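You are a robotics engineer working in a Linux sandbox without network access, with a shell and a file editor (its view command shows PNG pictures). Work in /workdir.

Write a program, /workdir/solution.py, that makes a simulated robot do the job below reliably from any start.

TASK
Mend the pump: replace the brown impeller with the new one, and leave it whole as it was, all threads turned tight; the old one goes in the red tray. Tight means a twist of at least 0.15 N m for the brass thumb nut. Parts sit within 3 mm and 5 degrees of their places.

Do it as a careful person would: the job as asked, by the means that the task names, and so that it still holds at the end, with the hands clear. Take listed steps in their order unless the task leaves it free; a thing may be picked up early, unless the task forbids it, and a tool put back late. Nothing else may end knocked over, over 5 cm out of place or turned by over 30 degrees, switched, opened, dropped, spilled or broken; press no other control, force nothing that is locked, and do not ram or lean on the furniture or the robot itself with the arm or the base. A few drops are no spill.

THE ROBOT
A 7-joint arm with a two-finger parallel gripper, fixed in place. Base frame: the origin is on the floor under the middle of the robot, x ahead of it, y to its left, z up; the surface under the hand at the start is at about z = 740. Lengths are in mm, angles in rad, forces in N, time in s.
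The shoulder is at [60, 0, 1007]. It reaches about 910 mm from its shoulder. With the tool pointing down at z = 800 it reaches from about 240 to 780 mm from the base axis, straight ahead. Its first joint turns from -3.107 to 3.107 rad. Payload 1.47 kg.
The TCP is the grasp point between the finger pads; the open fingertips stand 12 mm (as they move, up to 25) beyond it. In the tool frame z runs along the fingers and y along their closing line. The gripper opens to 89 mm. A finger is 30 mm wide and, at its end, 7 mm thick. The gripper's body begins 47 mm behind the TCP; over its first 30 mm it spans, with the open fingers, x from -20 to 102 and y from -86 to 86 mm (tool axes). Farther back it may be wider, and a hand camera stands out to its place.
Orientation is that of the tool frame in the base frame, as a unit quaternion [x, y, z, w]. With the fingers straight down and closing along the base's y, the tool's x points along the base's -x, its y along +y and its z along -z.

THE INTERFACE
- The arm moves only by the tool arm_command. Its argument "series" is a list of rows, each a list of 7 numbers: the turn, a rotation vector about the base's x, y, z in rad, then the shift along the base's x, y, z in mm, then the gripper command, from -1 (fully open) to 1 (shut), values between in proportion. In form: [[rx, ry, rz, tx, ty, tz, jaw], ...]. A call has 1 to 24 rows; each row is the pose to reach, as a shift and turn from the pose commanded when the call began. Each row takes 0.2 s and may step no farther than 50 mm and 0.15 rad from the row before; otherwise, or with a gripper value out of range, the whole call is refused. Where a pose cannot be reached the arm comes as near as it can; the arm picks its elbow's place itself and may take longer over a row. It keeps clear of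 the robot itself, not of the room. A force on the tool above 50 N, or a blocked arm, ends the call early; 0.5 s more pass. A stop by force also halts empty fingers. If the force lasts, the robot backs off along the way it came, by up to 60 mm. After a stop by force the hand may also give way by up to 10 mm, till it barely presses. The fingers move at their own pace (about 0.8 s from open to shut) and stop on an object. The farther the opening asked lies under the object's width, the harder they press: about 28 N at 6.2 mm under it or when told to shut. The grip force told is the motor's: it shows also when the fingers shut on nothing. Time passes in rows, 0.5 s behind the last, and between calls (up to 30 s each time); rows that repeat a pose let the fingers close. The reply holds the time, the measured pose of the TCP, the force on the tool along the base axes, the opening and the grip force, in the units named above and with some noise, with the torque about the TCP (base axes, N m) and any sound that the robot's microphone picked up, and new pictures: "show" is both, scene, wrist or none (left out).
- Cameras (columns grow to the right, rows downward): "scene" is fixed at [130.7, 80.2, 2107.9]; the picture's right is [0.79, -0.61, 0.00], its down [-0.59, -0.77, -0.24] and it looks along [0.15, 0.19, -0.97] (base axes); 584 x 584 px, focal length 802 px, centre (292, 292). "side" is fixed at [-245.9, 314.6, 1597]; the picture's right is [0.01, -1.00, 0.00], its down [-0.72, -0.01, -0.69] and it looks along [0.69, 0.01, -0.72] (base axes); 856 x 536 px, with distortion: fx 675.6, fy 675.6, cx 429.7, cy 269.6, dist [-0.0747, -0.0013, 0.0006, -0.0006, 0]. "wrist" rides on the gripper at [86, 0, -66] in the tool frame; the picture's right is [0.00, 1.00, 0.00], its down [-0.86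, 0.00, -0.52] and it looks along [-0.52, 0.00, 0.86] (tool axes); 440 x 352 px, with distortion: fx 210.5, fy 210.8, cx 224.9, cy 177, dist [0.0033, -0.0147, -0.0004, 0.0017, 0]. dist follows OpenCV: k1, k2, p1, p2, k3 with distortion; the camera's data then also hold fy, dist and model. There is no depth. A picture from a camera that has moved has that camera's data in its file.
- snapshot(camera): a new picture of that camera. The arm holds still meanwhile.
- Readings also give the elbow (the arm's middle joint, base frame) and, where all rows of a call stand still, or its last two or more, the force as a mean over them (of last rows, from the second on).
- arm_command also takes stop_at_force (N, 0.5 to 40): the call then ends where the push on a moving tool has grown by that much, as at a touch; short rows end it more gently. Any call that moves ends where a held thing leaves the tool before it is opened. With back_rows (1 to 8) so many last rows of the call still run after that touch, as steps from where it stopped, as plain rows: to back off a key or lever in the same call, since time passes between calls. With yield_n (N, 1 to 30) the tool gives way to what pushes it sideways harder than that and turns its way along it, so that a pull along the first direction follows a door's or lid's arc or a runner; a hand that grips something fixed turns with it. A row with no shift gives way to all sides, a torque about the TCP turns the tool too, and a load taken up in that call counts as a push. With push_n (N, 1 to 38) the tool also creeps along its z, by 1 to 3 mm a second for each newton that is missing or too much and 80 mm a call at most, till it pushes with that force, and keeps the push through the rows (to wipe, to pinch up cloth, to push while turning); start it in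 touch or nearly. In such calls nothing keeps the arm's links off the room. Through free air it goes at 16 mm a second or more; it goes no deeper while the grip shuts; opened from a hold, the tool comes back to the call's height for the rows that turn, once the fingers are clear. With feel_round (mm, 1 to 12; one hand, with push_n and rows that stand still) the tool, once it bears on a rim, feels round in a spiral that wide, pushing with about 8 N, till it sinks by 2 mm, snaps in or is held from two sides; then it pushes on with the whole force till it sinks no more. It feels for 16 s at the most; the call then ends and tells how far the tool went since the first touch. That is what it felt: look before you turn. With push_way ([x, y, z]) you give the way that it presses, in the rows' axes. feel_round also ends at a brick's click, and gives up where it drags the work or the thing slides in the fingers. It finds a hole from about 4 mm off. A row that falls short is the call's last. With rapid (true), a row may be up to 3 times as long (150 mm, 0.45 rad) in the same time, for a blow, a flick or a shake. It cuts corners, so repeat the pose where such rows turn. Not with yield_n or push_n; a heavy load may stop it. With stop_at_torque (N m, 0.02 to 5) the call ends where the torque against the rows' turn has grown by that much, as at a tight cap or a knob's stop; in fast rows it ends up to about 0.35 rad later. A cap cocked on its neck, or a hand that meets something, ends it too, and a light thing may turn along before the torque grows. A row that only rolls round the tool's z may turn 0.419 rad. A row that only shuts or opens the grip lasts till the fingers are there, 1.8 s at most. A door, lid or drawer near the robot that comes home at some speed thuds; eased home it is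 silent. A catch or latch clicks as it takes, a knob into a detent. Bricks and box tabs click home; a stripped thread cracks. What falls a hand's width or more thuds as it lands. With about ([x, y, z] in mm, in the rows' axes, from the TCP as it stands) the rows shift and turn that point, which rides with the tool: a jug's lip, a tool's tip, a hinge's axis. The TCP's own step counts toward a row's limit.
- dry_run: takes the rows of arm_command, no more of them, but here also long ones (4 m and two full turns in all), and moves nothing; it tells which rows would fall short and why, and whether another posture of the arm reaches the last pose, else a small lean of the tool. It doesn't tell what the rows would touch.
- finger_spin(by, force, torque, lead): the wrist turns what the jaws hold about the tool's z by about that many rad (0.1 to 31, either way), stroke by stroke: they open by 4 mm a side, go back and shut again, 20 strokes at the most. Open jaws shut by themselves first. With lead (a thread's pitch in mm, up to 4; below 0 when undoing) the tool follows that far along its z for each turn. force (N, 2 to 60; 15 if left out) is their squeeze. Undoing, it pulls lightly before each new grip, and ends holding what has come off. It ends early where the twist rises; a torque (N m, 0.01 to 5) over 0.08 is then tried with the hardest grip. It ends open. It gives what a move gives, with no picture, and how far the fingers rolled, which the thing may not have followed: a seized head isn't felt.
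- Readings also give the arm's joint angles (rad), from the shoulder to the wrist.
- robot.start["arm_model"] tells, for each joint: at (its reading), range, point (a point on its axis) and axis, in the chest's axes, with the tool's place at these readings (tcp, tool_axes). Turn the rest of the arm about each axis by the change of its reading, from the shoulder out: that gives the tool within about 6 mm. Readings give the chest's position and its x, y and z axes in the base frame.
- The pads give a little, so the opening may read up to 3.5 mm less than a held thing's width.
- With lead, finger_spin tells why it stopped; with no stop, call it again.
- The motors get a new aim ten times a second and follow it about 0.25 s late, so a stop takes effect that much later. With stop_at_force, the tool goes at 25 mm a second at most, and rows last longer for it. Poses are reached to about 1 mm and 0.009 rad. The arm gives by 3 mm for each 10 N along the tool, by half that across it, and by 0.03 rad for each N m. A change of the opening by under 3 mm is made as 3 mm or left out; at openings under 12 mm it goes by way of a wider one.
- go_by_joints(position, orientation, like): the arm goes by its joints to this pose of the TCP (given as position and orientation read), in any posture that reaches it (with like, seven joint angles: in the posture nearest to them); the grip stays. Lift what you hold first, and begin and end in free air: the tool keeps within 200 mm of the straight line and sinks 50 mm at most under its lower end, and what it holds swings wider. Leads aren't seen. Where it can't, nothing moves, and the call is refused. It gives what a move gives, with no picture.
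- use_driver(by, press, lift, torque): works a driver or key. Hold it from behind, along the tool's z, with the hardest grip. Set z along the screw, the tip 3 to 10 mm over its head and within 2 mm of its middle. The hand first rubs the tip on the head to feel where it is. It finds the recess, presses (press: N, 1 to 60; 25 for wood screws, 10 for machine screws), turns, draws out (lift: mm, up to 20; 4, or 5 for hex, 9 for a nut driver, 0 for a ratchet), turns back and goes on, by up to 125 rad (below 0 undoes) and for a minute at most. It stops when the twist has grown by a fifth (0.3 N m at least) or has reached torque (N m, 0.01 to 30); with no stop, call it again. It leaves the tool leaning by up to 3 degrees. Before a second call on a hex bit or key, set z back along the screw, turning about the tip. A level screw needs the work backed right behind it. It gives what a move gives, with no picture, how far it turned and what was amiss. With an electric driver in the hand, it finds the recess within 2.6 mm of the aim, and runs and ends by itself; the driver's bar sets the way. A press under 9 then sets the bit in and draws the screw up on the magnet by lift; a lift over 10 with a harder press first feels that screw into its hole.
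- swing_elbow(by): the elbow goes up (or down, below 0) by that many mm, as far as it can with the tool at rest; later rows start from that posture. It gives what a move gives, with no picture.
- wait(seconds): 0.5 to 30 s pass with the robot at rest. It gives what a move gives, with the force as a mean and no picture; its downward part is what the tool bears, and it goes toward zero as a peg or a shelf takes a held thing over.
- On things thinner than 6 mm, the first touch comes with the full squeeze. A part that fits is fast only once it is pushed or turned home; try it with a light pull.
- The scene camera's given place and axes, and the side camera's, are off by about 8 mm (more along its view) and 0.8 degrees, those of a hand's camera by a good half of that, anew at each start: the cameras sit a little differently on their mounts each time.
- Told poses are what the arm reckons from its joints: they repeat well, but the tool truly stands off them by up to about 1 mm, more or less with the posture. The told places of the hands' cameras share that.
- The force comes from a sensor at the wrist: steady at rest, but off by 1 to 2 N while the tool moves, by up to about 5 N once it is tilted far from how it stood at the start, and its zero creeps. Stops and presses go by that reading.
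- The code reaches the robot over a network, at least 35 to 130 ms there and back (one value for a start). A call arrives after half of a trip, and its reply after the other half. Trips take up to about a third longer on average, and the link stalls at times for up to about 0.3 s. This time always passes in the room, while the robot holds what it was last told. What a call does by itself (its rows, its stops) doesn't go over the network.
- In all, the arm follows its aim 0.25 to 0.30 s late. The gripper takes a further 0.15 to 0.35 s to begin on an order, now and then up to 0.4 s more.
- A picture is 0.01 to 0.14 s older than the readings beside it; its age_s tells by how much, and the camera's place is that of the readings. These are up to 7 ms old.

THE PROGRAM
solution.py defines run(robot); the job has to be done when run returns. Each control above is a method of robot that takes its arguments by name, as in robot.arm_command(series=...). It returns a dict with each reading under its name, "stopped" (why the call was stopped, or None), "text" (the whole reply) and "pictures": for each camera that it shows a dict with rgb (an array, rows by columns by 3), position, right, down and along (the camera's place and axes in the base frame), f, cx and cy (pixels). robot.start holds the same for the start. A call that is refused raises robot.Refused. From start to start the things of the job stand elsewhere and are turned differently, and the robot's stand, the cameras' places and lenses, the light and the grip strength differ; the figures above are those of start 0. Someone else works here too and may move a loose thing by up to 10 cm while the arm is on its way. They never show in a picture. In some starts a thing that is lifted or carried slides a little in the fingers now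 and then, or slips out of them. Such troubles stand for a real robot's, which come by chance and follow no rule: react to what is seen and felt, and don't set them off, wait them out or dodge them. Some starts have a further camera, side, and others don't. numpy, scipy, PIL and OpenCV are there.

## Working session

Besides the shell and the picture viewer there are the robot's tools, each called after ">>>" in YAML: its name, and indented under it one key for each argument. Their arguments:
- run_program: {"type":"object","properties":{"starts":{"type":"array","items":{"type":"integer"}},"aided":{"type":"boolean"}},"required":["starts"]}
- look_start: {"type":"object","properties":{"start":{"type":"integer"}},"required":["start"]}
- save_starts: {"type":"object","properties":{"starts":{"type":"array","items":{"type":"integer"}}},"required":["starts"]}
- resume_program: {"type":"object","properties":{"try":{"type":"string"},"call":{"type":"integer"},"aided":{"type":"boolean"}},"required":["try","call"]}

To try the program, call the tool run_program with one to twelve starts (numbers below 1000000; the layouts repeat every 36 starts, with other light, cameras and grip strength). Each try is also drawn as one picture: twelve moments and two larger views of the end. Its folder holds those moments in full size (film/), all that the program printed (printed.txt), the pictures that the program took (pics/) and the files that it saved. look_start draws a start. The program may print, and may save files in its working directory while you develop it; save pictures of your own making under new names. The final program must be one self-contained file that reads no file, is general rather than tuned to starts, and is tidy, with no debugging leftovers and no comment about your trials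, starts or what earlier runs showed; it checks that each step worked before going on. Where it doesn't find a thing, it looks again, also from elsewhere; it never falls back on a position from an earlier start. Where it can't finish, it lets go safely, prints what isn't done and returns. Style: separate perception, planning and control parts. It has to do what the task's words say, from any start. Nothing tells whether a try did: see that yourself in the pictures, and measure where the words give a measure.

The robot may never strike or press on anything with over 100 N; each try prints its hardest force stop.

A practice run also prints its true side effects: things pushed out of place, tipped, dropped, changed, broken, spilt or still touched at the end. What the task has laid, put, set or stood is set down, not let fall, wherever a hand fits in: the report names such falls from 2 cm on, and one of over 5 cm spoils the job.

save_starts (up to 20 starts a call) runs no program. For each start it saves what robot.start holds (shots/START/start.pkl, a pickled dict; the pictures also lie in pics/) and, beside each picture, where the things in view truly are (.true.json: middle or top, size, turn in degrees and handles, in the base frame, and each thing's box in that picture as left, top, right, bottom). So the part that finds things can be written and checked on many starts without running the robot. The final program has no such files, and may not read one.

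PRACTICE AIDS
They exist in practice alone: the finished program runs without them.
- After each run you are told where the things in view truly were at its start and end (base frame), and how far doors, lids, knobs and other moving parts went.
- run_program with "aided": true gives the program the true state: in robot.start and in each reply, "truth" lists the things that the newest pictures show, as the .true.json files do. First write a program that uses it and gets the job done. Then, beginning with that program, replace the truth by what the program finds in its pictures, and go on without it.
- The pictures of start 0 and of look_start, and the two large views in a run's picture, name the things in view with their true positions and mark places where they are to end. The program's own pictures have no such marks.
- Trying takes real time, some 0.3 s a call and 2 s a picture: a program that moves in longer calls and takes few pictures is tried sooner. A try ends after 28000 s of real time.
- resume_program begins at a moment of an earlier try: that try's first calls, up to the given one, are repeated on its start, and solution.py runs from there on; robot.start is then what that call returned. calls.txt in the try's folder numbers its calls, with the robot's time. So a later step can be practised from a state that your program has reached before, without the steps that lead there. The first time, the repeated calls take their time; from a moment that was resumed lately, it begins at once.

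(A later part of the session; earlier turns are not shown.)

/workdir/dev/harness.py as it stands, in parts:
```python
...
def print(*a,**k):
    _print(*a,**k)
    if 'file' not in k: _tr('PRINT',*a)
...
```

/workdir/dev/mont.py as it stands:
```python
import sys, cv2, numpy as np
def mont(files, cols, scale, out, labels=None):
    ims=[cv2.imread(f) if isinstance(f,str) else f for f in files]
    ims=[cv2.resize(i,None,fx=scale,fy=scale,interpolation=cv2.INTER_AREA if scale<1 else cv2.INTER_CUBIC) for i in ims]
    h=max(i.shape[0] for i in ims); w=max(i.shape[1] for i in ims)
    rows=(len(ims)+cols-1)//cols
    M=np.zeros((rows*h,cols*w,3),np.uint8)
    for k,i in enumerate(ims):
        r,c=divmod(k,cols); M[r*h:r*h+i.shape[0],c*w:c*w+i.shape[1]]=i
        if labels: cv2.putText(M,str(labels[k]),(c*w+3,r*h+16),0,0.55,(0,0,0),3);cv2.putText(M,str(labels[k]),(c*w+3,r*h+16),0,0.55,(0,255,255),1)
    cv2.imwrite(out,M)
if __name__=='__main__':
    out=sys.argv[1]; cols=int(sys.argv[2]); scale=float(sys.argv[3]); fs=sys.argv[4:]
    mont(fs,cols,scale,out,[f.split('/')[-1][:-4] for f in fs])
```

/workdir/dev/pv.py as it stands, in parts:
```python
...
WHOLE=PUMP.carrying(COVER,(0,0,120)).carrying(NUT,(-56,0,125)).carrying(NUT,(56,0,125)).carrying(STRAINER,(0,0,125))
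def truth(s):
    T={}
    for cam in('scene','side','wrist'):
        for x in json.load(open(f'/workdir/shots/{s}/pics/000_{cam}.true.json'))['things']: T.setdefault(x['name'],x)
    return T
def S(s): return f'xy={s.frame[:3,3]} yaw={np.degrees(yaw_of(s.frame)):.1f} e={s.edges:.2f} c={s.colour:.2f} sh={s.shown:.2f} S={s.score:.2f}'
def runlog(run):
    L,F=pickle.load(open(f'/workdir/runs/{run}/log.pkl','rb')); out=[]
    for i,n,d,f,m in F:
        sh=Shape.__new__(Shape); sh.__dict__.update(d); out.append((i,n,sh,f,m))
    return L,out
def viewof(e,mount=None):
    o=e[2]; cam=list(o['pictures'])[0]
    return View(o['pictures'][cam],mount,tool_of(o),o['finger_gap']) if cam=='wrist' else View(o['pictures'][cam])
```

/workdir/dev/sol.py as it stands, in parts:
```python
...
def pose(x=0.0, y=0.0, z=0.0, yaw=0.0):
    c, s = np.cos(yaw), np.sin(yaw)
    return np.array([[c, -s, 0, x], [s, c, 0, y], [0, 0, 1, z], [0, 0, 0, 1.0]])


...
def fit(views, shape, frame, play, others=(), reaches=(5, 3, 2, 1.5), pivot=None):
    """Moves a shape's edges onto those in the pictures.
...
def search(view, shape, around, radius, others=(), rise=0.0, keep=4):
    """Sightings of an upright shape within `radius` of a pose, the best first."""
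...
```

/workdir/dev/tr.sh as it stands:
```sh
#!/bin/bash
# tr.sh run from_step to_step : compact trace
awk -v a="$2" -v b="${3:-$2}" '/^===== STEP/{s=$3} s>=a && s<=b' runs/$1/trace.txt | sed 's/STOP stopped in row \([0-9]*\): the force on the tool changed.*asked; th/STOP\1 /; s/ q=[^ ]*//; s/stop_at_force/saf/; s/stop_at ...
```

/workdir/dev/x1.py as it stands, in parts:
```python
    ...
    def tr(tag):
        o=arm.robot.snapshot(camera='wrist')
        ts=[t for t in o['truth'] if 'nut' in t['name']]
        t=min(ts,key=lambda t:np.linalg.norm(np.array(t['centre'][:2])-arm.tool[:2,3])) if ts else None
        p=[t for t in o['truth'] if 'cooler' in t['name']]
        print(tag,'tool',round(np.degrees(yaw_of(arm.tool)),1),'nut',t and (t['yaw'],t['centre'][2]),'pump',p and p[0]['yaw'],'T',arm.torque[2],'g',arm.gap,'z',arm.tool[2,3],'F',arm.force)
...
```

```bash
cd /workdir && W=170 dev/tr.sh 018_start0 13 13 | grep -v "PIC\|trim" | head -40;  W=170 dev/tr.sh 018_start0 2 2 | grep -v "PIC\|trim" | tail -12
```

```text
===== STEP 13 press on the strainer after call 472 real 1426s
473 pick_up.open t=884.0 n=1 p=[361.0,420.6,926.4] r=43.7 F=[-0.2,0.3,0.4] Tz=-0.03 g=69.6/0.1 m[-0.18,0.2,0.53]
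474 travel.move t=886.3 n=8 p=[367.1,254.1,937.1] r=43.7 F=[-0.5,0.0,0.6] Tz=-0.04 g=69.6/0.1 m[-0.47,-0.47,0.51]
 spot strainer [410.92 295.8 746. ] yaw=-44.5 tilt=0.0 e=1.00 c=0.70 sh=0.50 S=0.82 d=0.9
476 travel.move t=888.2 n=6 p=[410.8,295.4,816.7] r=43.7 F=[-0.4,-0.2,0.4] Tz=-0.02 g=69.6/0.1 
 fit pick_up [408.96 295.31 738.86] yaw=-44.5 tilt=0.0 e=0.42 c=0.85 sh=0.61 S=0.39 d [-1.97 -0.49 -7.14]
PRINT While trying to press on the strainer: the strainer is not where it was.
478 recover.open t=889.7 n=1 p=[411.0,295.9,816.3] r=43.7 F=[-0.4,-0.2,0.7] Tz=-0.04 g=81.6/0.0 m[-0.3,-0.05,0.67]
479 recover.move t=892.9 n=13 p=[410.9,295.4,937.3] r=43.7 F=[-0.5,0.2,0.2] Tz=-0.03 g=81.6/0.0 
480 pick_up.open t=894.1 n=1 p=[410.9,295.4,937.5] r=43.7 F=[-0.4,0.2,0.3] Tz=-0.04 g=69.6/0.0 m[-0.43,0.2,0.36]
481 travel.move t=895.6 n=4 p=[367.3,254.2,937.5] r=43.7 F=[-0.3,0.0,0.6] Tz=-0.04 g=69.6/0.1 m[-0.66,-0.27,0.48]
 spot strainer [390.88 357.26 741.04] yaw=-44.5 tilt=0.0 e=0.77 c=0.95 sh=0.71 S=0.75 d=64.6
483 travel.move t=898.1 n=8 p=[384.5,297.6,937.6] r=83.8 F=[-0.3,-0.1,0.4] Tz=-0.04 g=69.6/0.0 m[-0.17,0.27,0.54]
 spot red tray [492.47 376.69 743.65] yaw=-44.7 tilt=0.0 e=0.74 c=0.96 sh=0.66 S=0.72 d=4.4
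 spot brown impeller [488.13 378.65 749.9 ] yaw=-41.9 tilt=0.0 e=0.84 c=0.83 sh=0.93 S=0.76 d=0.8
 spot strainer [392.16 355.4 741.04] yaw=-44.5 tilt=0.0 e=0.90 c=0.60 sh=0.50 S=0.68 d=2.3
485 travel.move t=901.1 n=10 p=[391.8,355.2,811.8] r=43.8 F=[0.1,0.3,0.7] Tz=-0.03 g=69.6/0.1 
 fit pick_up [392.36 357.08 745.47] yaw=-44.5 tilt=0.0 e=0.85 c=0.80 sh=0.61 S=0.74 d [0.19 1.68 4.43]
487 grasp.move t=902.1 n=1 p=[392.0,357.1,800.3] r=43.8 F=[-0.2,0.2,0.5] Tz=-0.04 g=69.6/0.0 
488 touch.rise t=904.4 n=8 p=[392.1,357.9,781.1] r=43.8 F=[-0.2,-0.7,1.5] Tz=-0.03 g=69.6/0.5 {saf: 5} STOP8 e commanded pose now lies on the ro 
PRINT While trying to press on the strainer: the fingers met something on their way to the strainer.
489 recover.open t=905.8 n=1 p=[392.1,358.0,781.1] r=43.8 F=[-0.4,0.1,0.4] Tz=-0.04 g=81.6/0.0 m[-0.29,-0.08,0.54]
490 recover.move t=909.6 n=16 p=[392.3,357.2,937.5] r=43.8 F=[-0.4,0.2,0.6] Tz=-0.05 g=81.6/0.1 
491 pick_up.open t=911.1 n=1 p=[392.2,357.2,937.4] r=43.8 F=[-0.5,0.1,0.4] Tz=-0.04 g=69.6/0.1 m[-0.43,0.18,0.39]
492 travel.move t=912.5 n=4 p=[348.8,315.0,936.7] r=43.8 F=[-0.2,0.1,0.6] Tz=-0.04 g=69.6/0.0 m[-0.66,-0.21,0.46]
 spot strainer [391.68 355.78 740.46] yaw=-44.5 tilt=0.0 e=0.93 c=0.67 sh=0.50 S=0.75 d=1.5
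494 travel.move t=914.8 n=6 p=[391.4,355.1,810.7] r=43.9 F=[-0.2,0.1,0.3] Tz=-0.04 g=69.6/0.0 
 fit pick_up [391.96 356.95 745.52] yaw=-44.5 tilt=0.0 e=0.80 c=0.84 sh=0.61 S=0.72 d [0.27 1.18 5.06]
496 grasp.move t=915.8 n=1 p=[392.6,356.2,799.9] r=43.8 F=[-0.7,-0.2,0.5] Tz=-0.04 g=69.6/0.0 
497 touch.rise t=918.2 n=8 p=[392.1,356.4,781.1] r=43.8 F=[-0.4,-0.3,1.6] Tz=-0.03 g=69.6/0.3 {saf: 5} STOP8 e commanded pose now lies on the ro 
PRINT While trying to press on the strainer: the fingers met something on their way to the strainer.
498 recover.open t=919.9 n=1 p=[392.1,356.5,781.1] r=43.8 F=[-0.3,0.3,0.6] Tz=-0.04 g=81.6/0.1 m[-0.17,0.19,0.73]
499 recover.move t=923.7 n=16 p=[392.1,356.4,937.1] r=43.8 F=[-0.3,0.2,0.6] Tz=-0.04 g=81.6/0.2 
500 pick_up.open t=924.9 n=1 p=[392.1,356.5,937.1] r=43.8 F=[-0.4,0.2,0.6] Tz=-0.04 g=69.6/0.0 m[-0.34,0.27,0.62]
501 travel.move t=926.4 n=4 p=[348.6,315.0,936.7] r=43.3 F=[-0.2,0.0,0.3] Tz=-0.03 g=69.6/0.1 m[-0.61,-0.15,0.28]
 spot strainer [391.89 355.75 740.64] yaw=-44.5 tilt=0.0 e=0.92 c=0.67 sh=0.50 S=0.74 d=1.2
503 travel.move t=928.5 n=6 p=[392.6,355.9,810.9] r=43.3 F=[0.0,0.4,0.4] Tz=-0.04 g=69.6/0.1 
 fit pick_up [392.35 356.77 745.63] yaw=-44.5 tilt=0.0 e=0.81 c=0.84 sh=0.61 S=0.73 d [0.45 1.02 4.99]
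505 grasp.move t=929.6 n=1 p=[392.3,356.5,799.4] r=43.3 F=[-0.2,0.4,0.4] Tz=-0.04 g=69.6/0.0 
506 touch.rise t=932.0 n=8 p=[391.7,356.3,781.0] r=43.3 F=[-0.5,-0.2,1.1] Tz=-0.02 g=69.6/0.3 {saf: 5} STOP8 e commanded pose now lies on the ro 
 fit measure_pump [321.71 462.85 746.18] yaw=-44.6 tilt=0.0 e=0.85 c=0.97 sh=0.43 S=0.83 d [ 0.25 -0.22 -0.02]
63 grasp.move t=105.0 n=1 p=[321.3,462.4,925.9] r=45.2 F=[-0.2,0.0,0.4] Tz=0.0 g=70.4/0.2 
64 touch.rise t=107.3 n=8 p=[320.9,462.5,901.8] r=45.2 F=[0.1,0.0,-0.1] Tz=-0.01 g=70.4/0.1 {saf: 5} 
68 grip.open t=112.2 n=1 p=[321.0,462.8,901.9] r=45.2 F=[-2.0,1.6,0.2] Tz=-0.03 g=52.0/27.1 m[-1.03,0.92,0.21]
 grasped strainer [ 0.52 0. 30.7 ] 89.82
69 free.rise t=116.0 n=16 p=[321.9,462.2,925.9] r=45.2 F=[-0.1,-0.3,-0.2] Tz=-0.01 g=52.0/27.0 {saf: 38} heard: pop
70 travel.move t=118.9 n=11 p=[409.1,294.8,943.0] r=45.3 F=[0.3,0.1,-0.1] Tz=-0.01 g=52.0/27.0 m[0.23,-0.28,0.05]
 spot red tray [486.48 382.01 739.96] yaw=-44.9 tilt=0.0 e=0.71 c=1.00 sh=0.52 S=0.71 d=0.8
72 travel.move t=121.5 n=6 p=[409.3,294.9,785.5] r=45.3 F=[-0.5,-0.1,-0.1] Tz=-0.01 g=52.0/27.2 
73 touch.rise t=123.7 n=16 p=[409.8,294.9,776.7] r=45.3 F=[0.2,-0.3,0.8] Tz=-0.01 g=52.0/26.9 {saf: 2.5} STOP8 e commanded pose now lies on the ro 
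74 set_down.open t=124.9 n=1 p=[409.8,294.9,776.6] r=45.3 F=[0.1,-0.4,0.5] Tz=0.0 g=70.0/0.1 m[0.09,-0.26,0.43]
75 set_down.move t=126.5 n=5 p=[409.9,295.5,817.8] r=45.4 F=[0.0,-0.3,0.2] Tz=0.0 g=70.0/0.1 
```

```bash
cd /workdir && cat dev/pv.py dev/show.py; W=150 dev/tr.sh 018_start11 1 1 | grep -v travel; python3 dev/show.py 018_start11 7-11
```

```text
import sys,pickle,json,time,glob,numpy as np,cv2
sys.path.insert(0,'/workdir/src'); sys.path.insert(0,'/workdir/dev')
from a_perception import *
from mont import mont
np.set_printoptions(precision=2, suppress=True, linewidth=200)
def tool_of(o):
    T=pose(*o['position']); T[:3,:3]=Rotation.from_quat(o['orientation']).as_matrix(); return T
def oldviews(run,mount=None):
    return [View(o['pictures']['wrist'],mount,tool_of(o),o['finger_gap']) for t,o in pickle.load(open(f'/workdir/runs/{run}/log.pkl','rb')) if t=='snap' and 'wrist' in o['pictures']]
def draw(v,items,sc=3,box=None,others=()):
    im=cv2.resize(np.clip(v.image[...,::-1],0,255).astype(np.uint8),None,fx=sc,fy=sc,interpolation=cv2.INTER_CUBIC)
    for sh,T in items:
        own,px,n=visible_edges(v,sh,T,list(others))
        if not len(px): continue
        off,st=v.find_edges(px,n,2)
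        for p,o,s in zip(px,off,st):
            cv2.circle(im,(int((p[0]+.5)*sc*16-8),int((p[1]+.5)*sc*16-8)),20,(0,255,0) if abs(o)<1 and s>2.5 else (0,0,255),-1,cv2.LINE_AA,4)
    if box is None: return im
    if np.isscalar(box):
        sh,T=items[0]; c=v.project(T[:3,3]+[0,0,sh.height*.7]); im=cv2.copyMakeBorder(im,*[box*sc*2]*4,cv2.BORDER_CONSTANT)
        x,y=(np.clip(c,0,v.image.shape[1::-1])*sc).astype(int)+box*sc*2; return im[y-box*sc:y+box*sc,x-box*sc:x+box*sc]
    return im[box[1]*sc:box[3]*sc,box[0]*sc:box[2]*sc]
WHOLE=PUMP.carrying(COVER,(0,0,120)).carrying(NUT,(-56,0,125)).carrying(NUT,(56,0,125)).carrying(STRAINER,(0,0,125))
def truth(s):
    T={}
    for cam in('scene','side','wrist'):
        for x in json.load(open(f'/workdir/shots/{s}/pics/000_{cam}.true.json'))['things']: T.setdefault(x['name'],x)
    return T
def S(s): return f'xy={s.frame[:3,3]} yaw={np.degrees(yaw_of(s.frame)):.1f} e={s.edges:.2f} c={s.colour:.2f} sh={s.shown:.2f} S={s.score:.2f}'
def runlog(run):
    L,F=pickle.load(open(f'/workdir/runs/{run}/log.pkl','rb')); out=[]
    for i,n,d,f,m in F:
        sh=Shape.__new__(Shape); sh.__dict__.update(d); out.append((i,n,sh,f,m))
    return L,out
def viewof(e,mount=None):
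    o=e[2]; cam=list(o['pictures'])[0]
    return View(o['pictures'][cam],mount,tool_of(o),o['finger_gap']) if cam=='wrist' else View(o['pictures'][cam])
# show.py run pic pic ... : pictures with the fits made on them
from pv import *
run=sys.argv[1]; L,F=runlog(run); ims=[]; ks=[]
for a in sys.argv[2:]:
    ks+=list(range(int(a.split('-')[0]),int(a.split('-')[1])+1)) if '-' in a else [int(a)]
sc=2 if len(ks)<=4 else 1.3 if len(ks)<=9 else 1
for k in ks:
    fs=[f for f in F if f[0]==k]; v=viewof(L[k],fs[0][4] if fs else None)
    ims.append(draw(v,[(f[2],f[3]) for f in fs],2))
mont(ims,2 if len(ks)<=4 else 3 if len(ks)<=9 else 4,sc/2*(0.9 if len(ks)<=4 else 1),'dev/v/a.png',[f'{k} {L[k][1][:30]}' for k in ks])
===== STEP 1 find the new impeller and the red tray after call 19 real 31s
21 look.picture PIC 7
 spot new impeller [-184.29 274.15 742. ] yaw=20.6 tilt=0.0 e=0.65 c=1.00 sh=0.89 S=0.65 
 spot red tray None 
23 look.picture PIC 8
 spot new impeller [-216.71 349.01 742.32] yaw=2.6 tilt=0.0 e=0.57 c=0.98 sh=0.89 S=0.57 d=81.6
 spot red tray [387.69 484.99 742.27] yaw=-47.4 tilt=0.0 e=0.74 c=0.98 sh=0.96 S=0.74 
25 look.picture PIC 9
 spot new impeller [263.32 191.13 741.51] yaw=7.7 tilt=0.0 e=0.49 c=1.00 sh=0.89 S=0.49 d=455.2
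 spot red tray [388.74 485.27 742.27] yaw=-45.2 tilt=0.0 e=0.78 c=0.96 sh=1.00 S=0.76 d=1.1
27 look.picture PIC 10
 spot new impeller None 
 spot red tray [385.89 483.43 742.27] yaw=-45.4 tilt=0.0 e=0.69 c=1.00 sh=0.97 S=0.69 d=3.4
29 look.picture PIC 11
 spot new impeller [300.72 87.38 742.2 ] yaw=8.2 tilt=0.0 e=0.64 c=1.00 sh=0.89 S=0.64 d=519.7
 spot red tray [394.47 473.61 739.74] yaw=-45.7 tilt=0.0 e=0.95 c=0.71 sh=0.48 S=0.78 d=13.0
```

View /workdir/dev/v/a.png

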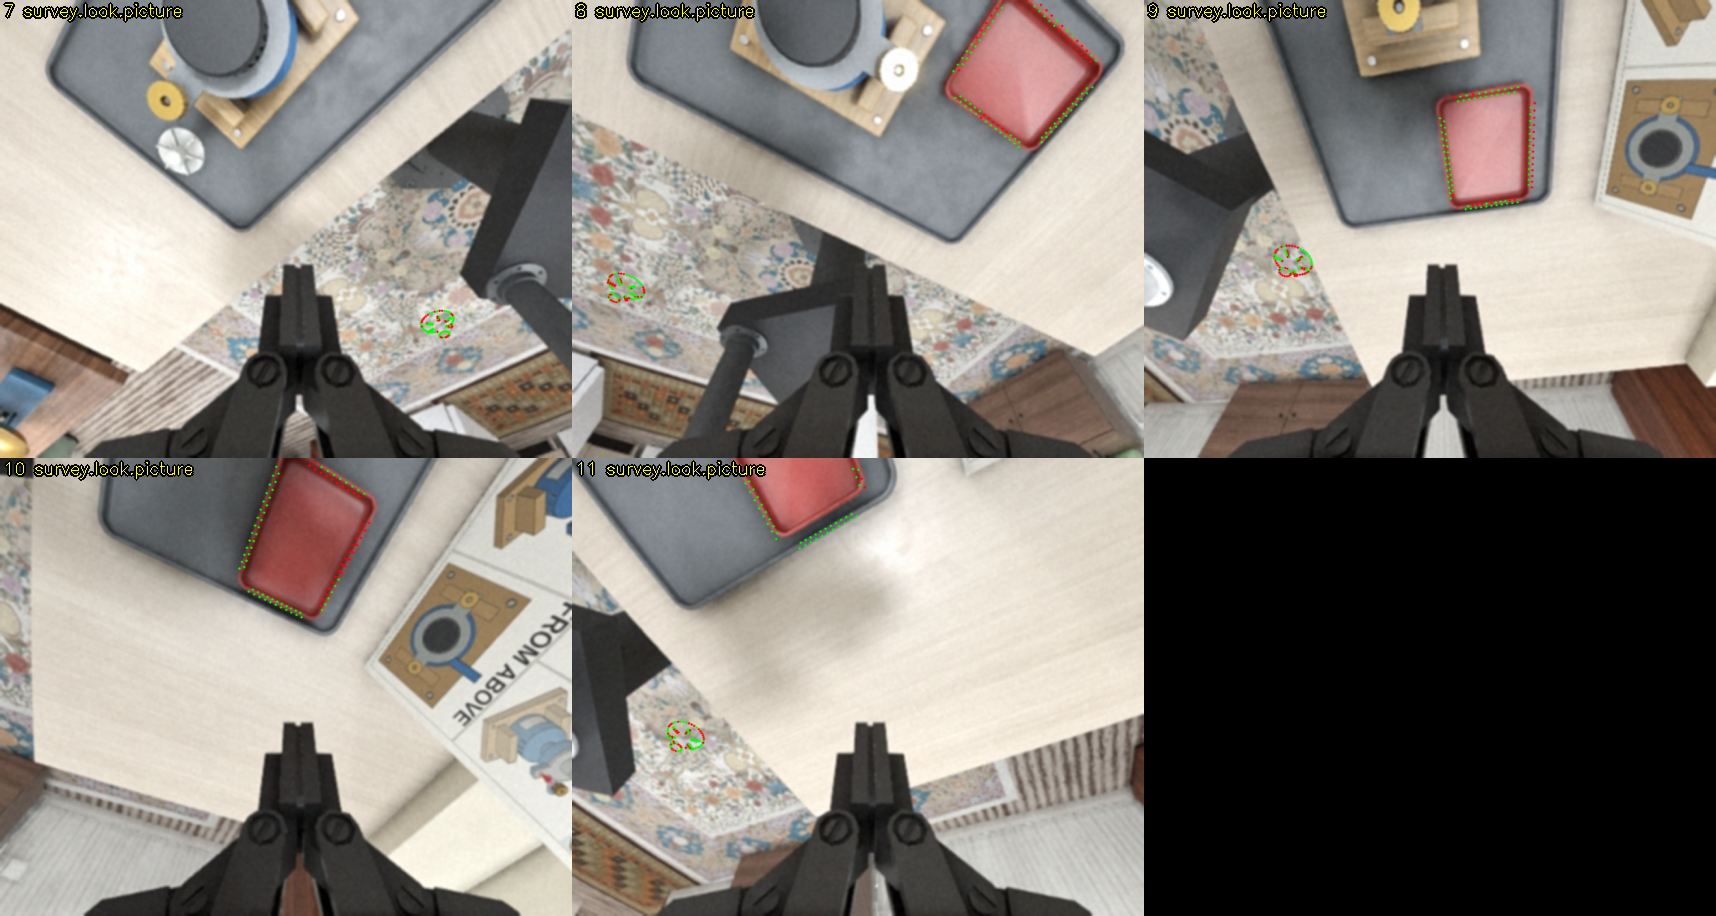

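```bash
cd /workdir && W=150 dev/tr.sh 018_start11 0 0 | grep -v "PIC\|travel"; W=130 dev/tr.sh 018_start11 2 6 | grep "STEP\|measure_pump\|grip.open\|grasped\|unscrew.rest" | sed 's/ tilt.*//' | cut -c1-130
```

```text
===== STEP 0 find the pump after call 0 real 0s
1 calibrate.straighten t=4.9 n=0 p=[249.4,543.0,1033.9] r=143.3 F=[0.1,0.1,-0.2] Tz=0.0 g=88.9/0.1 
16 calibrate.open t=26.7 n=1 p=[212.7,549.2,956.5] r=74.5 F=[0.1,-0.1,-0.1] Tz=0.0 g=0.0/22.9 m[0.12,-0.13,-0.12]
17 calibrate.move t=27.7 n=1 p=[215.7,569.8,944.3] r=74.5 F=[0.1,0.4,0.1] Tz=0.0 g=0.0/22.2 
18 touch.rise t=31.1 n=20 p=[215.7,570.0,927.0] r=74.5 F=[0.1,0.2,0.7] Tz=-0.01 g=0.0/22.3 {saf: 2.5} STOP14 e commanded pose now lies on the r 
19 calibrate.move t=31.9 n=1 p=[215.3,569.1,944.1] r=74.5 F=[0.1,0.2,-0.1] Tz=0.0 g=0.0/22.8 
 mount [-2.3 1.76 2.41] [ 0.36 0.06 -0.03] pump [215.8 569.71 745. ] -44.943157104469584
===== STEP 2 take off the strainer after call 29 real 59s
 fit measure_pump [215.74 569.99 745.11] yaw=-44.9
40 grip.open t=67.6 n=1 p=[215.6,569.8,901.7] r=44.9 F=[-0.1,0.3,0.1] Tz=-0.01 g=52.1/24.4 m[-0.04,0.34,0.13]
 grasped strainer [ 0.39 0. 31.7 ] 89.83
===== STEP 3 bring the pump into reach after call 47 real 90s
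===== STEP 4 take off the first nut after call 47 real 90s
 fit measure_pump [216.37 569.34 744.85] yaw=-45.1
58 grip.open t=93.6 n=1 p=[255.5,530.1,897.3] r=44.9 F=[0.1,0.6,0.1] Tz=0.0 g=22.8/24.6 m[0.15,0.64,0.07]
 grasped thumb nut [ 0.1 0. 27.3] 90.06
60 unscrew.rest t=97.0 n=3 p=[254.6,529.2,897.9] r=-135.6 F=[-2.7,-0.6,0.8] Tz=0.01 g=22.8/24.5 m[-2.65,-0.52,0.76]
65 grip.open t=105.7 n=1 p=[255.5,529.6,898.5] r=-84.8 F=[-0.2,1.1,0.0] Tz=0.0 g=22.8/21.7 m[-0.38,0.76,0.14]
67 unscrew.rest t=110.3 n=3 p=[255.5,530.1,899.0] r=-135.5 F=[-2.4,-0.4,0.3] Tz=-0.01 g=22.4/21.5 m[-2.28,-0.49,0.45]
72 grip.open t=118.9 n=1 p=[255.8,530.2,898.6] r=-84.9 F=[0.3,0.2,-0.2] Tz=0.02 g=22.4/22.2 m[0.19,0.17,-0.12]
74 unscrew.rest t=123.5 n=3 p=[255.8,530.2,899.5] r=-135.4 F=[0.0,0.8,0.0] Tz=0.01 g=22.4/21.5 m[-0.01,0.81,0.04]
79 grip.open t=131.9 n=1 p=[255.7,529.4,900.0] r=-85.1 F=[-0.4,0.6,0.0] Tz=-0.01 g=22.8/24.1 m[-0.45,0.48,0.2]
81 unscrew.rest t=136.5 n=3 p=[255.3,529.6,901.1] r=-135.5 F=[0.1,0.5,0.1] Tz=0.02 g=22.8/24.9 m[0.08,0.52,0.07]
86 grip.open t=145.1 n=1 p=[255.8,529.2,900.9] r=-85.1 F=[-0.2,0.3,0.0] Tz=-0.01 g=22.8/21.9 m[-0.21,0.21,0.08]
88 unscrew.rest t=149.8 n=3 p=[255.5,529.7,901.8] r=-135.4 F=[0.2,0.6,0.2] Tz=0.01 g=22.8/22.2 m[0.16,0.35,0.29]
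93 grip.open t=157.8 n=1 p=[255.7,530.1,901.8] r=-85.1 F=[0.4,0.5,0.3] Tz=-0.01 g=22.4/22.2 m[0.45,0.61,0.39]
95 unscrew.rest t=162.4 n=3 p=[255.8,530.0,902.9] r=-135.5 F=[0.2,0.6,0.1] Tz=0.01 g=22.4/22.2 m[0.05,0.62,0.18]
100 grip.open t=170.9 n=1 p=[255.7,529.9,902.7] r=-84.8 F=[0.0,0.4,0.2] Tz=-0.01 g=22.8/22.2 m[-0.07,0.48,0.26]
102 unscrew.rest t=175.5 n=3 p=[255.7,529.9,903.5] r=-135.6 F=[0.0,0.4,0.0] Tz=0.01 g=22.8/21.2 m[0.09,0.41,0.03]
107 grip.open t=183.9 n=1 p=[255.9,529.4,904.0] r=-85.0 F=[0.1,0.3,0.2] Tz=-0.02 g=22.8/24.8 m[0.29,0.41,0.08]
109 unscrew.rest t=188.5 n=3 p=[255.7,529.9,904.6] r=-135.7 F=[0.2,0.2,0.0] Tz=-0.01 g=22.8/24.4 m[0.1,0.08,0.06]
===== STEP 5 take off the second nut after call 118 real 290s
 fit measure_pump [216.27 570. 744.99] yaw=-44.7
128 grip.open t=218.8 n=1 p=[176.6,609.2,898.7] r=45.1 F=[0.2,0.2,-0.2] Tz=0.0 g=22.8/24.6 m[0.23,-0.03,-0.1]
 grasped thumb nut [ 0.08 0. 28.7 ] 89.85
130 unscrew.rest t=222.4 n=3 p=[175.5,608.6,899.7] r=-125.8 tl=0.7 F=[-1.5,-3.0,0.8] Tz=-0.03 g=22.8/24.6 m[-1.8,-3.23,0.94]
135 grip.open t=230.8 n=1 p=[176.5,609.7,898.9] r=-75.5 F=[-0.4,0.4,0.2] Tz=-0.03 g=22.4/21.8 m[-0.62,0.22,0.31]
137 unscrew.rest t=235.4 n=3 p=[176.5,609.8,900.3] r=-126.3 tl=0.6 F=[-0.5,0.2,0.2] Tz=0.01 g=22.4/21.2 m[-0.45,0.23,0.21]
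142 grip.open t=244.2 n=1 p=[176.6,609.8,900.1] r=-75.8 tl=0.6 F=[-0.3,-0.3,0.2] Tz=-0.01 g=22.8/21.5 m[-0.33,-0.27,0.06]
144 unscrew.rest t=248.9 n=3 p=[176.5,610.1,901.0] r=-126.3 tl=0.6 F=[0.1,0.6,0.2] Tz=0.01 g=22.4/21.2 m[0.26,0.51,0.27]
149 grip.open t=256.7 n=1 p=[176.3,609.9,900.6] r=-75.7 F=[0.3,0.2,0.1] Tz=-0.02 g=22.8/24.6 m[0.26,0.39,0.15]
151 unscrew.rest t=261.3 n=3 p=[176.3,609.6,901.9] r=-126.3 F=[-0.1,0.3,0.2] Tz=0.02 g=22.8/24.5 m[-0.01,0.2,0.29]
156 grip.open t=269.4 n=1 p=[176.3,609.5,901.7] r=-75.8 F=[0.3,0.6,0.4] Tz=-0.01 g=22.8/22.2 m[0.36,0.58,0.3]
158 unscrew.rest t=274.0 n=3 p=[176.3,609.6,903.0] r=-126.6 F=[0.3,0.5,0.1] Tz=0.01 g=22.8/21.2 m[0.44,0.44,0.08]
163 grip.open t=283.0 n=1 p=[176.4,609.2,903.0] r=-75.6 F=[0.0,0.2,0.2] Tz=0.02 g=22.4/21.8 m[-0.03,0.26,0.05]
165 unscrew.rest t=287.6 n=3 p=[176.1,609.6,904.0] r=-126.4 F=[-0.3,-0.1,0.4] Tz=0.01 g=22.4/21.4 m[-0.48,-0.19,0.44]
170 grip.open t=295.8 n=1 p=[176.5,610.0,903.8] r=-75.6 F=[0.2,3.4,-0.5] Tz=-0.01 g=22.8/24.8 m[-0.06,1.07,-0.21]
172 unscrew.rest t=300.4 n=3 p=[176.6,609.8,905.0] r=-126.4 F=[-0.2,0.1,0.2] Tz=0.01 g=22.8/24.9 m[-0.35,-0.09,0.26]
177 grip.open t=309.1 n=1 p=[176.6,610.1,904.2] r=-75.9 F=[0.1,0.4,0.4] Tz=-0.01 g=22.8/24.5 m[0.05,0.38,0.41]
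179 unscrew.rest t=313.7 n=3 p=[176.5,609.7,905.2] r=-126.4 tl=0.6 F=[0.7,0.5,0.4] Tz=-0.01 g=22.8/24.5 m[0.65,0.64,0.39]
===== STEP 6 take off the cover after call 188 real 536s
 fit measure_pump [216.56 570.06 744.67] yaw=-45.1
199 grip.open t=345.5 n=1 p=[216.8,571.1,898.6] r=45.2 tl=0.6 F=[0.0,-0.1,0.4] Tz=0.0 g=33.9/25.1 m[0.04,-0.16,0.38]
 grasped cover [-0.99 0. 33.6 ] 90.24
```

```bash
cd /workdir && W=120 dev/tr.sh 018_start0 0 0 | grep -v "travel" | cut -c1-120; cat > dev/t6.py <<'EOF'
from pv import *
for run,n in (('018_start0',19),('018_start11',7),('018_start14',7),('018_start2',7)):
    L,F=runlog(run); tr=truth(int(run.split('start')[1]))['grey pump cover']['centre']
    fr=pose(tr[0]+3,tr[1]-4,743,-0.8)
    for e in L[:n]:
        if 'calibrate' not in e[1]: continue
        v=viewof(e); t=time.time()
        f=search(v,WHOLE,fr,30,rise=10,keep=3)
        g=fit([v],WHOLE,f[0].frame,(10,10,10,.015,.015,.05),(),(4,2.5,1.5))
        print(run,e[0],S(f[0]),'|',S(g),round(time.time()-t,2))
EOF
cd dev && python3 t6.py
```

```text
===== STEP 0 find the pump after call 0 real 0s
1 calibrate.straighten t=4.6 n=0 p=[351.8,431.4,1032.7] r=128.6 F=[-0.2,-0.3,0.1] Tz=-0.01 g=88.8/0.1 
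3 calibrate.picture PIC 0
5 calibrate.picture PIC 1
7 calibrate.picture PIC 2
9 calibrate.picture PIC 3
11 calibrate.picture PIC 4
PRINT While trying to find the pump: the pump is not where it was.
12 recover.open t=19.5 n=1 p=[297.1,500.9,964.2] r=-48.9 F=[0.0,-0.3,0.2] Tz=-0.01 g=88.8/0.0 m[0.01,-0.17,0.01]
13 recover.move t=20.3 n=1 p=[297.1,500.9,964.2] r=-48.9 F=[0.0,-0.1,0.0] Tz=0.0 g=88.8/0.0 m[0.0,-0.2,0.01]
14 calibrate.open t=23.2 n=1 p=[297.1,501.0,964.2] r=-48.9 F=[0.1,-0.1,0.0] Tz=0.0 g=88.8/0.0 m[0.02,-0.15,0.04]
15 calibrate.straighten t=27.7 n=0 p=[352.0,430.3,1033.2] r=128.7 F=[-0.3,-0.1,0.1] Tz=-0.01 g=88.8/0.0 
17 calibrate.picture PIC 5
19 calibrate.picture PIC 6
21 calibrate.picture PIC 7
23 calibrate.picture PIC 8
25 calibrate.picture PIC 9
PRINT While trying to find the pump: the pump is not where it was.
26 recover.open t=42.5 n=1 p=[296.6,501.1,964.3] r=-48.8 F=[0.0,-0.3,0.2] Tz=-0.01 g=88.8/0.1 m[0.08,-0.3,0.06]
27 recover.move t=43.4 n=1 p=[296.6,501.1,964.2] r=-48.8 F=[0.0,-0.3,0.0] Tz=-0.01 g=88.8/0.1 m[0.1,-0.31,0.07]
28 calibrate.open t=46.3 n=1 p=[296.6,501.1,964.2] r=-48.8 F=[-0.1,-0.4,0.3] Tz=-0.01 g=88.8/0.0 m[0.09,-0.32,0.12]
29 calibrate.straighten t=50.7 n=0 p=[352.0,430.8,1033.7] r=128.9 F=[0.0,0.0,0.0] Tz=-0.01 g=88.8/0.0 
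31 calibrate.picture PIC 10
33 calibrate.picture PIC 11
35 calibrate.picture PIC 12
37 calibrate.picture PIC 13
39 calibrate.picture PIC 14
41 calibrate.picture PIC 15
43 calibrate.picture PIC 16
44 calibrate.open t=72.5 n=1 p=[318.4,447.7,959.3] r=60.1 F=[-0.1,0.0,0.2] Tz=-0.01 g=0.0/22.5 m[-0.12,-0.14,0.12]
45 calibrate.move t=73.3 n=1 p=[321.9,463.6,947.5] r=60.3 F=[0.1,0.0,0.4] Tz=0.0 g=0.0/22.7 
46 touch.rise t=77.0 n=20 p=[322.0,463.3,928.2] r=60.1 F=[0.0,-0.2,0.6] Tz=0.0 g=0.0/22.2 {saf: 2.5} STOP15 e commanded 
47 calibrate.move t=77.8 n=1 p=[321.6,462.5,946.6] r=60.1 F=[-0.1,-0.1,-0.2] Tz=0.0 g=0.0/22.9 
 mount [0.8 1.99 5.39] [-0.5 0.31 -0.26] pump [321.83 463.1 746.2 ] -44.700201148709006
018_start0 3 xy=[316.77 467.08 749.58] yaw=-45.1 e=0.82 c=0.87 sh=0.52 S=0.75 | xy=[315.96 467.88 749.36] yaw=-45.1 e=0.85 c=0.88 sh=0.51 S=0.79 0.2
018_start0 5 xy=[316.05 462.67 748.89] yaw=-45.2 e=0.88 c=0.91 sh=0.52 S=0.83 | xy=[315.29 463.   748.97] yaw=-45.1 e=0.89 c=0.92 sh=0.51 S=0.84 0.2
018_start0 7 xy=[317.43 467.47 745.33] yaw=-46.3 e=0.37 c=0.92 sh=0.44 S=0.35 | xy=[318.72 469.57 749.55] yaw=-45.1 e=0.82 c=0.90 sh=0.42 S=0.77 0.19
018_start0 9 xy=[326.53 467.36 749.35] yaw=-45.1 e=0.83 c=0.98 sh=0.51 S=0.82 | xy=[327.1  468.22 749.21] yaw=-45.2 e=0.84 c=0.98 sh=0.51 S=0.83 0.2
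018_start0 11 xy=[326.76 459.65 749.42] yaw=-45.1 e=0.90 c=0.85 sh=0.44 S=0.82 | xy=[327.54 459.3  749.45] yaw=-45.1 e=0.90 c=0.87 sh=0.44 S=0.83 0.19
018_start0 17 xy=[316.71 467.14 749.6 ] yaw=-45.1 e=0.84 c=0.88 sh=0.52 S=0.78 | xy=[315.92 467.96 749.37] yaw=-45.1 e=0.86 c=0.88 sh=0.52 S=0.80 0.19
018_start0 19 xy=[316.   462.42 748.84] yaw=-45.2 e=0.88 c=0.91 sh=0.52 S=0.83 | xy=[315.3  462.73 748.91] yaw=-45.1 e=0.88 c=0.92 sh=0.51 S=0.84 0.2
018_start0 21 xy=[319.48 468.44 749.37] yaw=-45.0 e=0.82 c=0.89 sh=0.43 S=0.77 | xy=[319.24 469.63 749.5 ] yaw=-45.1 e=0.86 c=0.90 sh=0.42 S=0.80 0.17
018_start0 23 xy=[326.58 467.36 749.19] yaw=-45.1 e=0.83 c=0.98 sh=0.51 S=0.82 | xy=[327.14 468.19 749.03] yaw=-45.2 e=0.84 c=0.98 sh=0.51 S=0.83 0.2
018_start0 25 xy=[323.71 463.38 742.98] yaw=-44.9 e=0.45 c=0.80 sh=0.47 S=0.40 | xy=[323.47 462.71 744.46] yaw=-45.3 e=0.59 c=0.81 sh=0.46 S=0.53 0.19
018_start0 31 xy=[316.61 467.2  749.19] yaw=-45.1 e=0.80 c=0.88 sh=0.52 S=0.74 | xy=[315.75 468.07 749.04] yaw=-45.1 e=0.84 c=0.88 sh=0.52 S=0.78 0.19
018_start0 33 xy=[315.75 462.58 748.94] yaw=-45.1 e=0.88 c=0.92 sh=0.52 S=0.84 | xy=[315.09 462.88 748.98] yaw=-45.1 e=0.88 c=0.93 sh=0.52 S=0.84 0.2
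018_start0 35 xy=[319.54 468.49 749.59] yaw=-45.0 e=0.82 c=0.92 sh=0.43 S=0.78 | xy=[319.31 469.64 749.68] yaw=-45.1 e=0.84 c=0.92 sh=0.42 S=0.80 0.19
018_start0 37 xy=[326.31 467.35 749.15] yaw=-45.1 e=0.84 c=0.98 sh=0.51 S=0.83 | xy=[326.83 468.14 749.02] yaw=-45.2 e=0.85 c=0.98 sh=0.51 S=0.84 0.21
018_start0 39 xy=[326.73 459.62 749.64] yaw=-45.1 e=0.90 c=0.85 sh=0.43 S=0.82 | xy=[327.53 459.2  749.67] yaw=-45.1 e=0.91 c=0.89 sh=0.43 S=0.85 0.2
018_start0 41 xy=[327.8  464.82 749.07] yaw=-45.2 e=0.86 c=0.97 sh=0.50 S=0.84 | xy=[328.5  465.34 748.99] yaw=-45.1 e=0.86 c=0.97 sh=0.50 S=0.84 0.21
018_start0 43 xy=[323.37 468.84 749.54] yaw=-44.8 e=0.81 c=0.97 sh=0.51 S=0.80 | xy=[323.64 469.98 749.46] yaw=-45.0 e=0.83 c=0.97 sh=0.51 S=0.82 0.2
018_start11 3 xy=[215.88 572.43 745.94] yaw=-45.0 e=0.86 c=0.79 sh=0.55 S=0.75 | xy=[216.36 572.04 746.07] yaw=-45.0 e=0.87 c=0.79 sh=0.55 S=0.76 0.2
018_start11 5 xy=[214.37 571.66 746.35] yaw=-45.0 e=0.82 c=0.94 sh=0.51 S=0.79 | xy=[214.98 571.81 746.6 ] yaw=-45.0 e=0.82 c=0.94 sh=0.51 S=0.79 0.2
018_start11 7 xy=[217.1  572.27 746.46] yaw=-44.9 e=0.85 c=0.99 sh=0.43 S=0.84 | xy=[217.34 571.54 746.4 ] yaw=-45.0 e=0.85 c=0.99 sh=0.43 S=0.84 0.2
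018_start11 9 xy=[218.35 569.02 746.3 ] yaw=-44.9 e=0.82 c=0.97 sh=0.52 S=0.80 | xy=[217.46 568.42 746.51] yaw=-45.0 e=0.83 c=0.98 sh=0.52 S=0.82 0.2
018_start11 11 xy=[216.13 566.9  746.37] yaw=-45.0 e=0.88 c=0.84 sh=0.47 S=0.80 | xy=[215.46 567.37 746.35] yaw=-45.1 e=0.88 c=0.82 sh=0.48 S=0.79 0.2
018_start11 13 xy=[218.07 568.07 746.73] yaw=-44.9 e=0.82 c=0.94 sh=0.50 S=0.79 | xy=[217.21 567.94 746.78] yaw=-45.1 e=0.83 c=0.94 sh=0.50 S=0.80 0.21
018_start11 15 xy=[218.2  570.87 746.17] yaw=-45.0 e=0.84 c=0.97 sh=0.51 S=0.82 | xy=[217.83 570.06 746.33] yaw=-45.0 e=0.86 c=0.96 sh=0.51 S=0.84 0.22
018_start14 3 xy=[382.38 606.99 747.18] yaw=-44.8 e=0.86 c=0.88 sh=0.55 S=0.80 | xy=[381.42 607.13 746.95] yaw=-44.8 e=0.86 c=0.89 sh=0.55 S=0.81 0.2
018_start14 5 xy=[383.05 600.56 747.18] yaw=-44.9 e=0.88 c=0.89 sh=0.52 S=0.82 | xy=[382.48 600.29 747.04] yaw=-44.9 e=0.88 c=0.96 sh=0.52 S=0.86 0.21Traceback (most recent call last):
  File "/workdir/dev/t6.py", line 9, in <module>
    g=fit([v],WHOLE,f[0].frame,(10,10,10,.015,.015,.05),(),(4,2.5,1.5))
                    ~^^^
IndexError: list index out of range
```

```bash
cd /workdir && for r in 018_start0 018_start11; do for s in 8 9 13; do W=165 dev/tr.sh $r $s $s | grep "STEP\|above_seat\|press\|insert.rest\|touch.rise\|grasped\|in_hand\|fit pick_up\|cover.rest\|leave.open" | tail -14; done; done
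```

```text
 fit pick_up [340.96 200.46 740.35] yaw=-6.1 tilt=0.0 e=0.93 c=0.94 sh=0.95 S=0.89 d [-0.06 -0.18 -0.36]
255 touch.rise t=451.2 n=7 p=[340.6,200.2,779.8] r=45.6 F=[-0.2,0.7,0.2] Tz=-0.01 g=30.0/0.1 {saf: 5} 
 grasped new impeller [-0.47 0. 39.65] 51.65
 in_hand new impeller [ 0.46 0.64 39.79] 52.75 0.0
269 touch.rise t=467.8 n=17 p=[321.7,462.2,903.4] r=45.6 F=[0.1,1.3,-0.1] Tz=-0.01 g=16.0/19.4 {saf: 3} STOP10 e commanded pose now lies on the r 
 above_seat new impeller 12.91 [0.55 0.22]
 above_seat new impeller 12.91 [0.55 0.22]
270 press.rest t=470.9 n=12 p=[322.1,462.8,892.0] r=45.5 F=[-0.9,-1.7,10.0] Tz=-0.02 g=16.0/18.7 {push_n: 10,yield_n: 2} m[-0.37,-0.48,7.14]
 above_seat new impeller 1.51 [1.07 0.96]
271 press.rest t=473.9 n=12 p=[322.7,463.2,888.1] r=45.6 tl=0.7 F=[-1.6,-1.6,20.6] Tz=-0.02 g=15.6/19.1 {push_n: 20,yield_n: 2} m[-1.5,-1.76,17.82]
 above_seat new impeller -2.38 [1.84 1.78]
272 press.rest t=477.0 n=12 p=[322.2,462.8,887.2] r=45.5 tl=1.2 F=[-0.8,-1.1,29.9] Tz=0.01 g=15.6/19.0 {push_n: 30,yield_n: 2} m[-1.41,-1.94,28.37] | heard: snap
 above_seat new impeller -3.27 [1.57 1.64]
273 leave.open t=478.9 n=1 p=[322.2,462.7,887.3] r=45.5 tl=1.1 F=[0.0,0.3,0.6] Tz=-0.01 g=30.0/0.0 m[0.14,0.61,0.83]
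===== STEP 9 put on the cover after call 275 real 655s
 fit pick_up [626.15 250.98 740.31] yaw=-44.6 tilt=0.0 e=0.81 c=1.00 sh=0.99 S=0.81 d [-0.19 -0.25 -0.09]
282 touch.rise t=493.7 n=6 p=[625.9,251.0,772.7] r=45.5 F=[-0.2,0.5,-0.1] Tz=-0.02 g=50.0/0.0 {saf: 5} 
 grasped cover [ 0.02 0. 32.89] 90.12
 in_hand cover [-0.16 0.75 33.03] 90.04 0.0
295 touch.rise t=512.7 n=19 p=[322.0,461.6,899.2] r=45.5 F=[0.1,0.5,0.6] Tz=0.0 g=34.0/26.9 {saf: 3} 
 above_seat cover -0.03 [ 0.71 -0.53]
 above_seat cover -0.03 [ 0.71 -0.53]
 above_seat cover -0.03 [ 0.71 -0.53]
296 leave.open t=513.9 n=1 p=[321.9,461.4,898.9] r=45.5 F=[0.1,0.3,-0.1] Tz=-0.01 g=50.0/0.0 m[-0.01,0.41,0.07]
===== STEP 13 press on the strainer after call 472 real 1426s
 fit pick_up [408.96 295.31 738.86] yaw=-44.5 tilt=0.0 e=0.42 c=0.85 sh=0.61 S=0.39 d [-1.97 -0.49 -7.14]
PRINT While trying to press on the strainer: the strainer is not where it was.
 fit pick_up [392.36 357.08 745.47] yaw=-44.5 tilt=0.0 e=0.85 c=0.80 sh=0.61 S=0.74 d [0.19 1.68 4.43]
488 touch.rise t=904.4 n=8 p=[392.1,357.9,781.1] r=43.8 F=[-0.2,-0.7,1.5] Tz=-0.03 g=69.6/0.5 {saf: 5} STOP8 e commanded pose now lies on the ro 
PRINT While trying to press on the strainer: the fingers met something on their way to the strainer.
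 fit pick_up [391.96 356.95 745.52] yaw=-44.5 tilt=0.0 e=0.80 c=0.84 sh=0.61 S=0.72 d [0.27 1.18 5.06]
497 touch.rise t=918.2 n=8 p=[392.1,356.4,781.1] r=43.8 F=[-0.4,-0.3,1.6] Tz=-0.03 g=69.6/0.3 {saf: 5} STOP8 e commanded pose now lies on the ro 
PRINT While trying to press on the strainer: the fingers met something on their way to the strainer.
 fit pick_up [392.35 356.77 745.63] yaw=-44.5 tilt=0.0 e=0.81 c=0.84 sh=0.61 S=0.73 d [0.45 1.02 4.99]
506 touch.rise t=932.0 n=8 p=[391.7,356.3,781.0] r=43.3 F=[-0.5,-0.2,1.1] Tz=-0.02 g=69.6/0.3 {saf: 5} STOP8 e commanded pose now lies on the ro 
PRINT While trying to press on the strainer: the fingers met something on their way to the strainer.
PRINT Not done: press on the strainer
 grasped new impeller [-0.54 0. 40.13] 91.06
 in_hand new impeller [ 1. 0.11 40.25] 91.04 0.36
320 touch.rise t=548.7 n=17 p=[217.1,570.5,894.0] r=44.9 F=[0.2,-0.1,0.0] Tz=0.0 g=16.1/28.3 {saf: 3} 
 above_seat new impeller 4.26 [0.93 0.19]
 above_seat new impeller 4.26 [0.93 0.19]
321 press.rest t=551.7 n=12 p=[217.1,571.0,892.6] r=44.9 F=[0.5,-2.1,10.6] Tz=0.0 g=16.1/28.0 {push_n: 10,yield_n: 2} m[0.39,-1.73,9.09]
 above_seat new impeller 2.85 [0.6 0.64]
322 press.rest t=554.7 n=12 p=[217.0,570.5,891.7] r=44.9 tl=0.7 F=[0.7,-0.9,20.3] Tz=0.0 g=16.1/27.8 {push_n: 20,yield_n: 2} m[0.68,-1.88,18.39] | heard: snap
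 above_seat new impeller 1.96 [0.53 0.5 ]
323 press.rest t=557.7 n=12 p=[217.0,570.6,887.4] r=45.0 tl=0.8 F=[0.8,-1.4,28.8] Tz=0.01 g=16.1/27.9 {push_n: 30,yield_n: 2} m[0.81,-1.57,27.47]
 above_seat new impeller -2.33 [0.64 0.74]
324 press.rest t=560.7 n=12 p=[217.0,570.6,887.4] r=45.0 tl=1.2 F=[0.9,0.0,37.1] Tz=-0.01 g=16.1/27.7 {push_n: 38,yield_n: 2} m[0.9,-0.97,36.82]
 above_seat new impeller -2.33 [0.62 0.99]
325 leave.open t=563.0 n=1 p=[217.1,570.6,887.4] r=45.0 tl=0.9 F=[0.3,-0.1,-0.1] Tz=0.0 g=30.1/0.1 m[0.16,-0.05,0.15]
===== STEP 9 put on the cover after call 327 real 756s
 fit pick_up [588.42 405.62 739.83] yaw=-45.4 tilt=0.0 e=0.79 c=1.00 sh=0.99 S=0.79 d [-0.44 -0.28 0.83]
334 touch.rise t=576.4 n=7 p=[588.6,405.1,772.7] r=44.0 F=[-0.3,-0.1,0.0] Tz=0.0 g=50.0/0.0 {saf: 5} 
 grasped cover [ 0.43 0. 32.66] 89.48
 in_hand cover [ 0.62 0.25 32.67] 89.54 0.41
349 touch.rise t=596.8 n=19 p=[215.7,571.1,898.9] r=44.3 F=[-0.1,0.1,0.6] Tz=0.0 g=33.9/24.7 {saf: 3} STOP19 e commanded pose now lies on the r 
 above_seat cover 1.24 [0.29 0.23]
 above_seat cover 1.24 [0.29 0.23]
 above_seat cover 1.24 [0.29 0.23]
350 fit_cover.rest t=599.5 n=10 p=[215.7,571.2,898.6] r=44.4 F=[0.1,-1.4,7.7] Tz=0.01 g=33.9/24.2 {push_n: 8,yield_n: 2} m[0.16,-1.26,6.88]
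351 leave.open t=601.3 n=1 p=[215.7,571.1,898.6] r=44.4 F=[-0.2,0.2,0.2] Tz=0.01 g=50.0/0.1 m[-0.18,0.18,0.35]
532 touch.rise t=986.1 n=8 p=[290.8,398.0,774.9] r=47.4 F=[-0.4,-0.4,0.1] Tz=0.01 g=69.6/0.1 {saf: 5} 
 grasped strainer [-0.8 0. 31.44] 91.83
 in_hand strainer [-0.33 0.17 31.32] 91.83 0.34
546 touch.rise t=1001.8 n=19 p=[218.2,570.1,919.1] r=49.0 F=[0.0,-0.4,1.0] Tz=0.02 g=51.4/20.7 {saf: 3} STOP6 e commanded pose now lies on the ro 
 above_seat strainer 17.78 [ 0.13 -0.12]
547 insert.rest t=1007.0 n=5 p=[215.6,570.7,902.0] r=49.2 F=[0.0,-0.5,1.4] Tz=0.02 g=51.4/21.3 {push_n: 8,feel_round: 3} STOP stopped in row 5: it sank and bears aga
 above_seat strainer 0.68 [-2.28 0.5 ]
548 press.rest t=1010.0 n=12 p=[215.5,570.8,901.8] r=49.2 F=[0.0,-2.1,9.7] Tz=0.01 g=51.4/21.0 {push_n: 10,yield_n: 2} m[-0.09,-2.41,9.06]
 above_seat strainer 0.48 [-2.29 0.71]
549 press.rest t=1013.0 n=12 p=[215.5,570.7,901.5] r=49.2 tl=0.9 F=[-0.1,-2.2,19.8] Tz=0.01 g=51.4/21.0 {push_n: 20,yield_n: 2} m[-0.12,-2.93,18.67]
 above_seat strainer 0.18 [-2.22 0.92]
550 press.rest t=1016.0 n=12 p=[215.5,569.9,900.1] r=49.3 tl=1.2 F=[0.0,-0.6,28.7] Tz=0.04 g=51.4/21.3 {push_n: 30,yield_n: 2} m[-0.11,-2.69,28.12] | heard: snap
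 above_seat strainer -1.22 [-2.16 0.28]
551 leave.open t=1017.9 n=1 p=[215.5,569.9,900.1] r=49.3 tl=1.2 F=[-0.4,0.0,0.4] Tz=0.01 g=70.0/0.0 m[-0.36,0.0,0.58]
```

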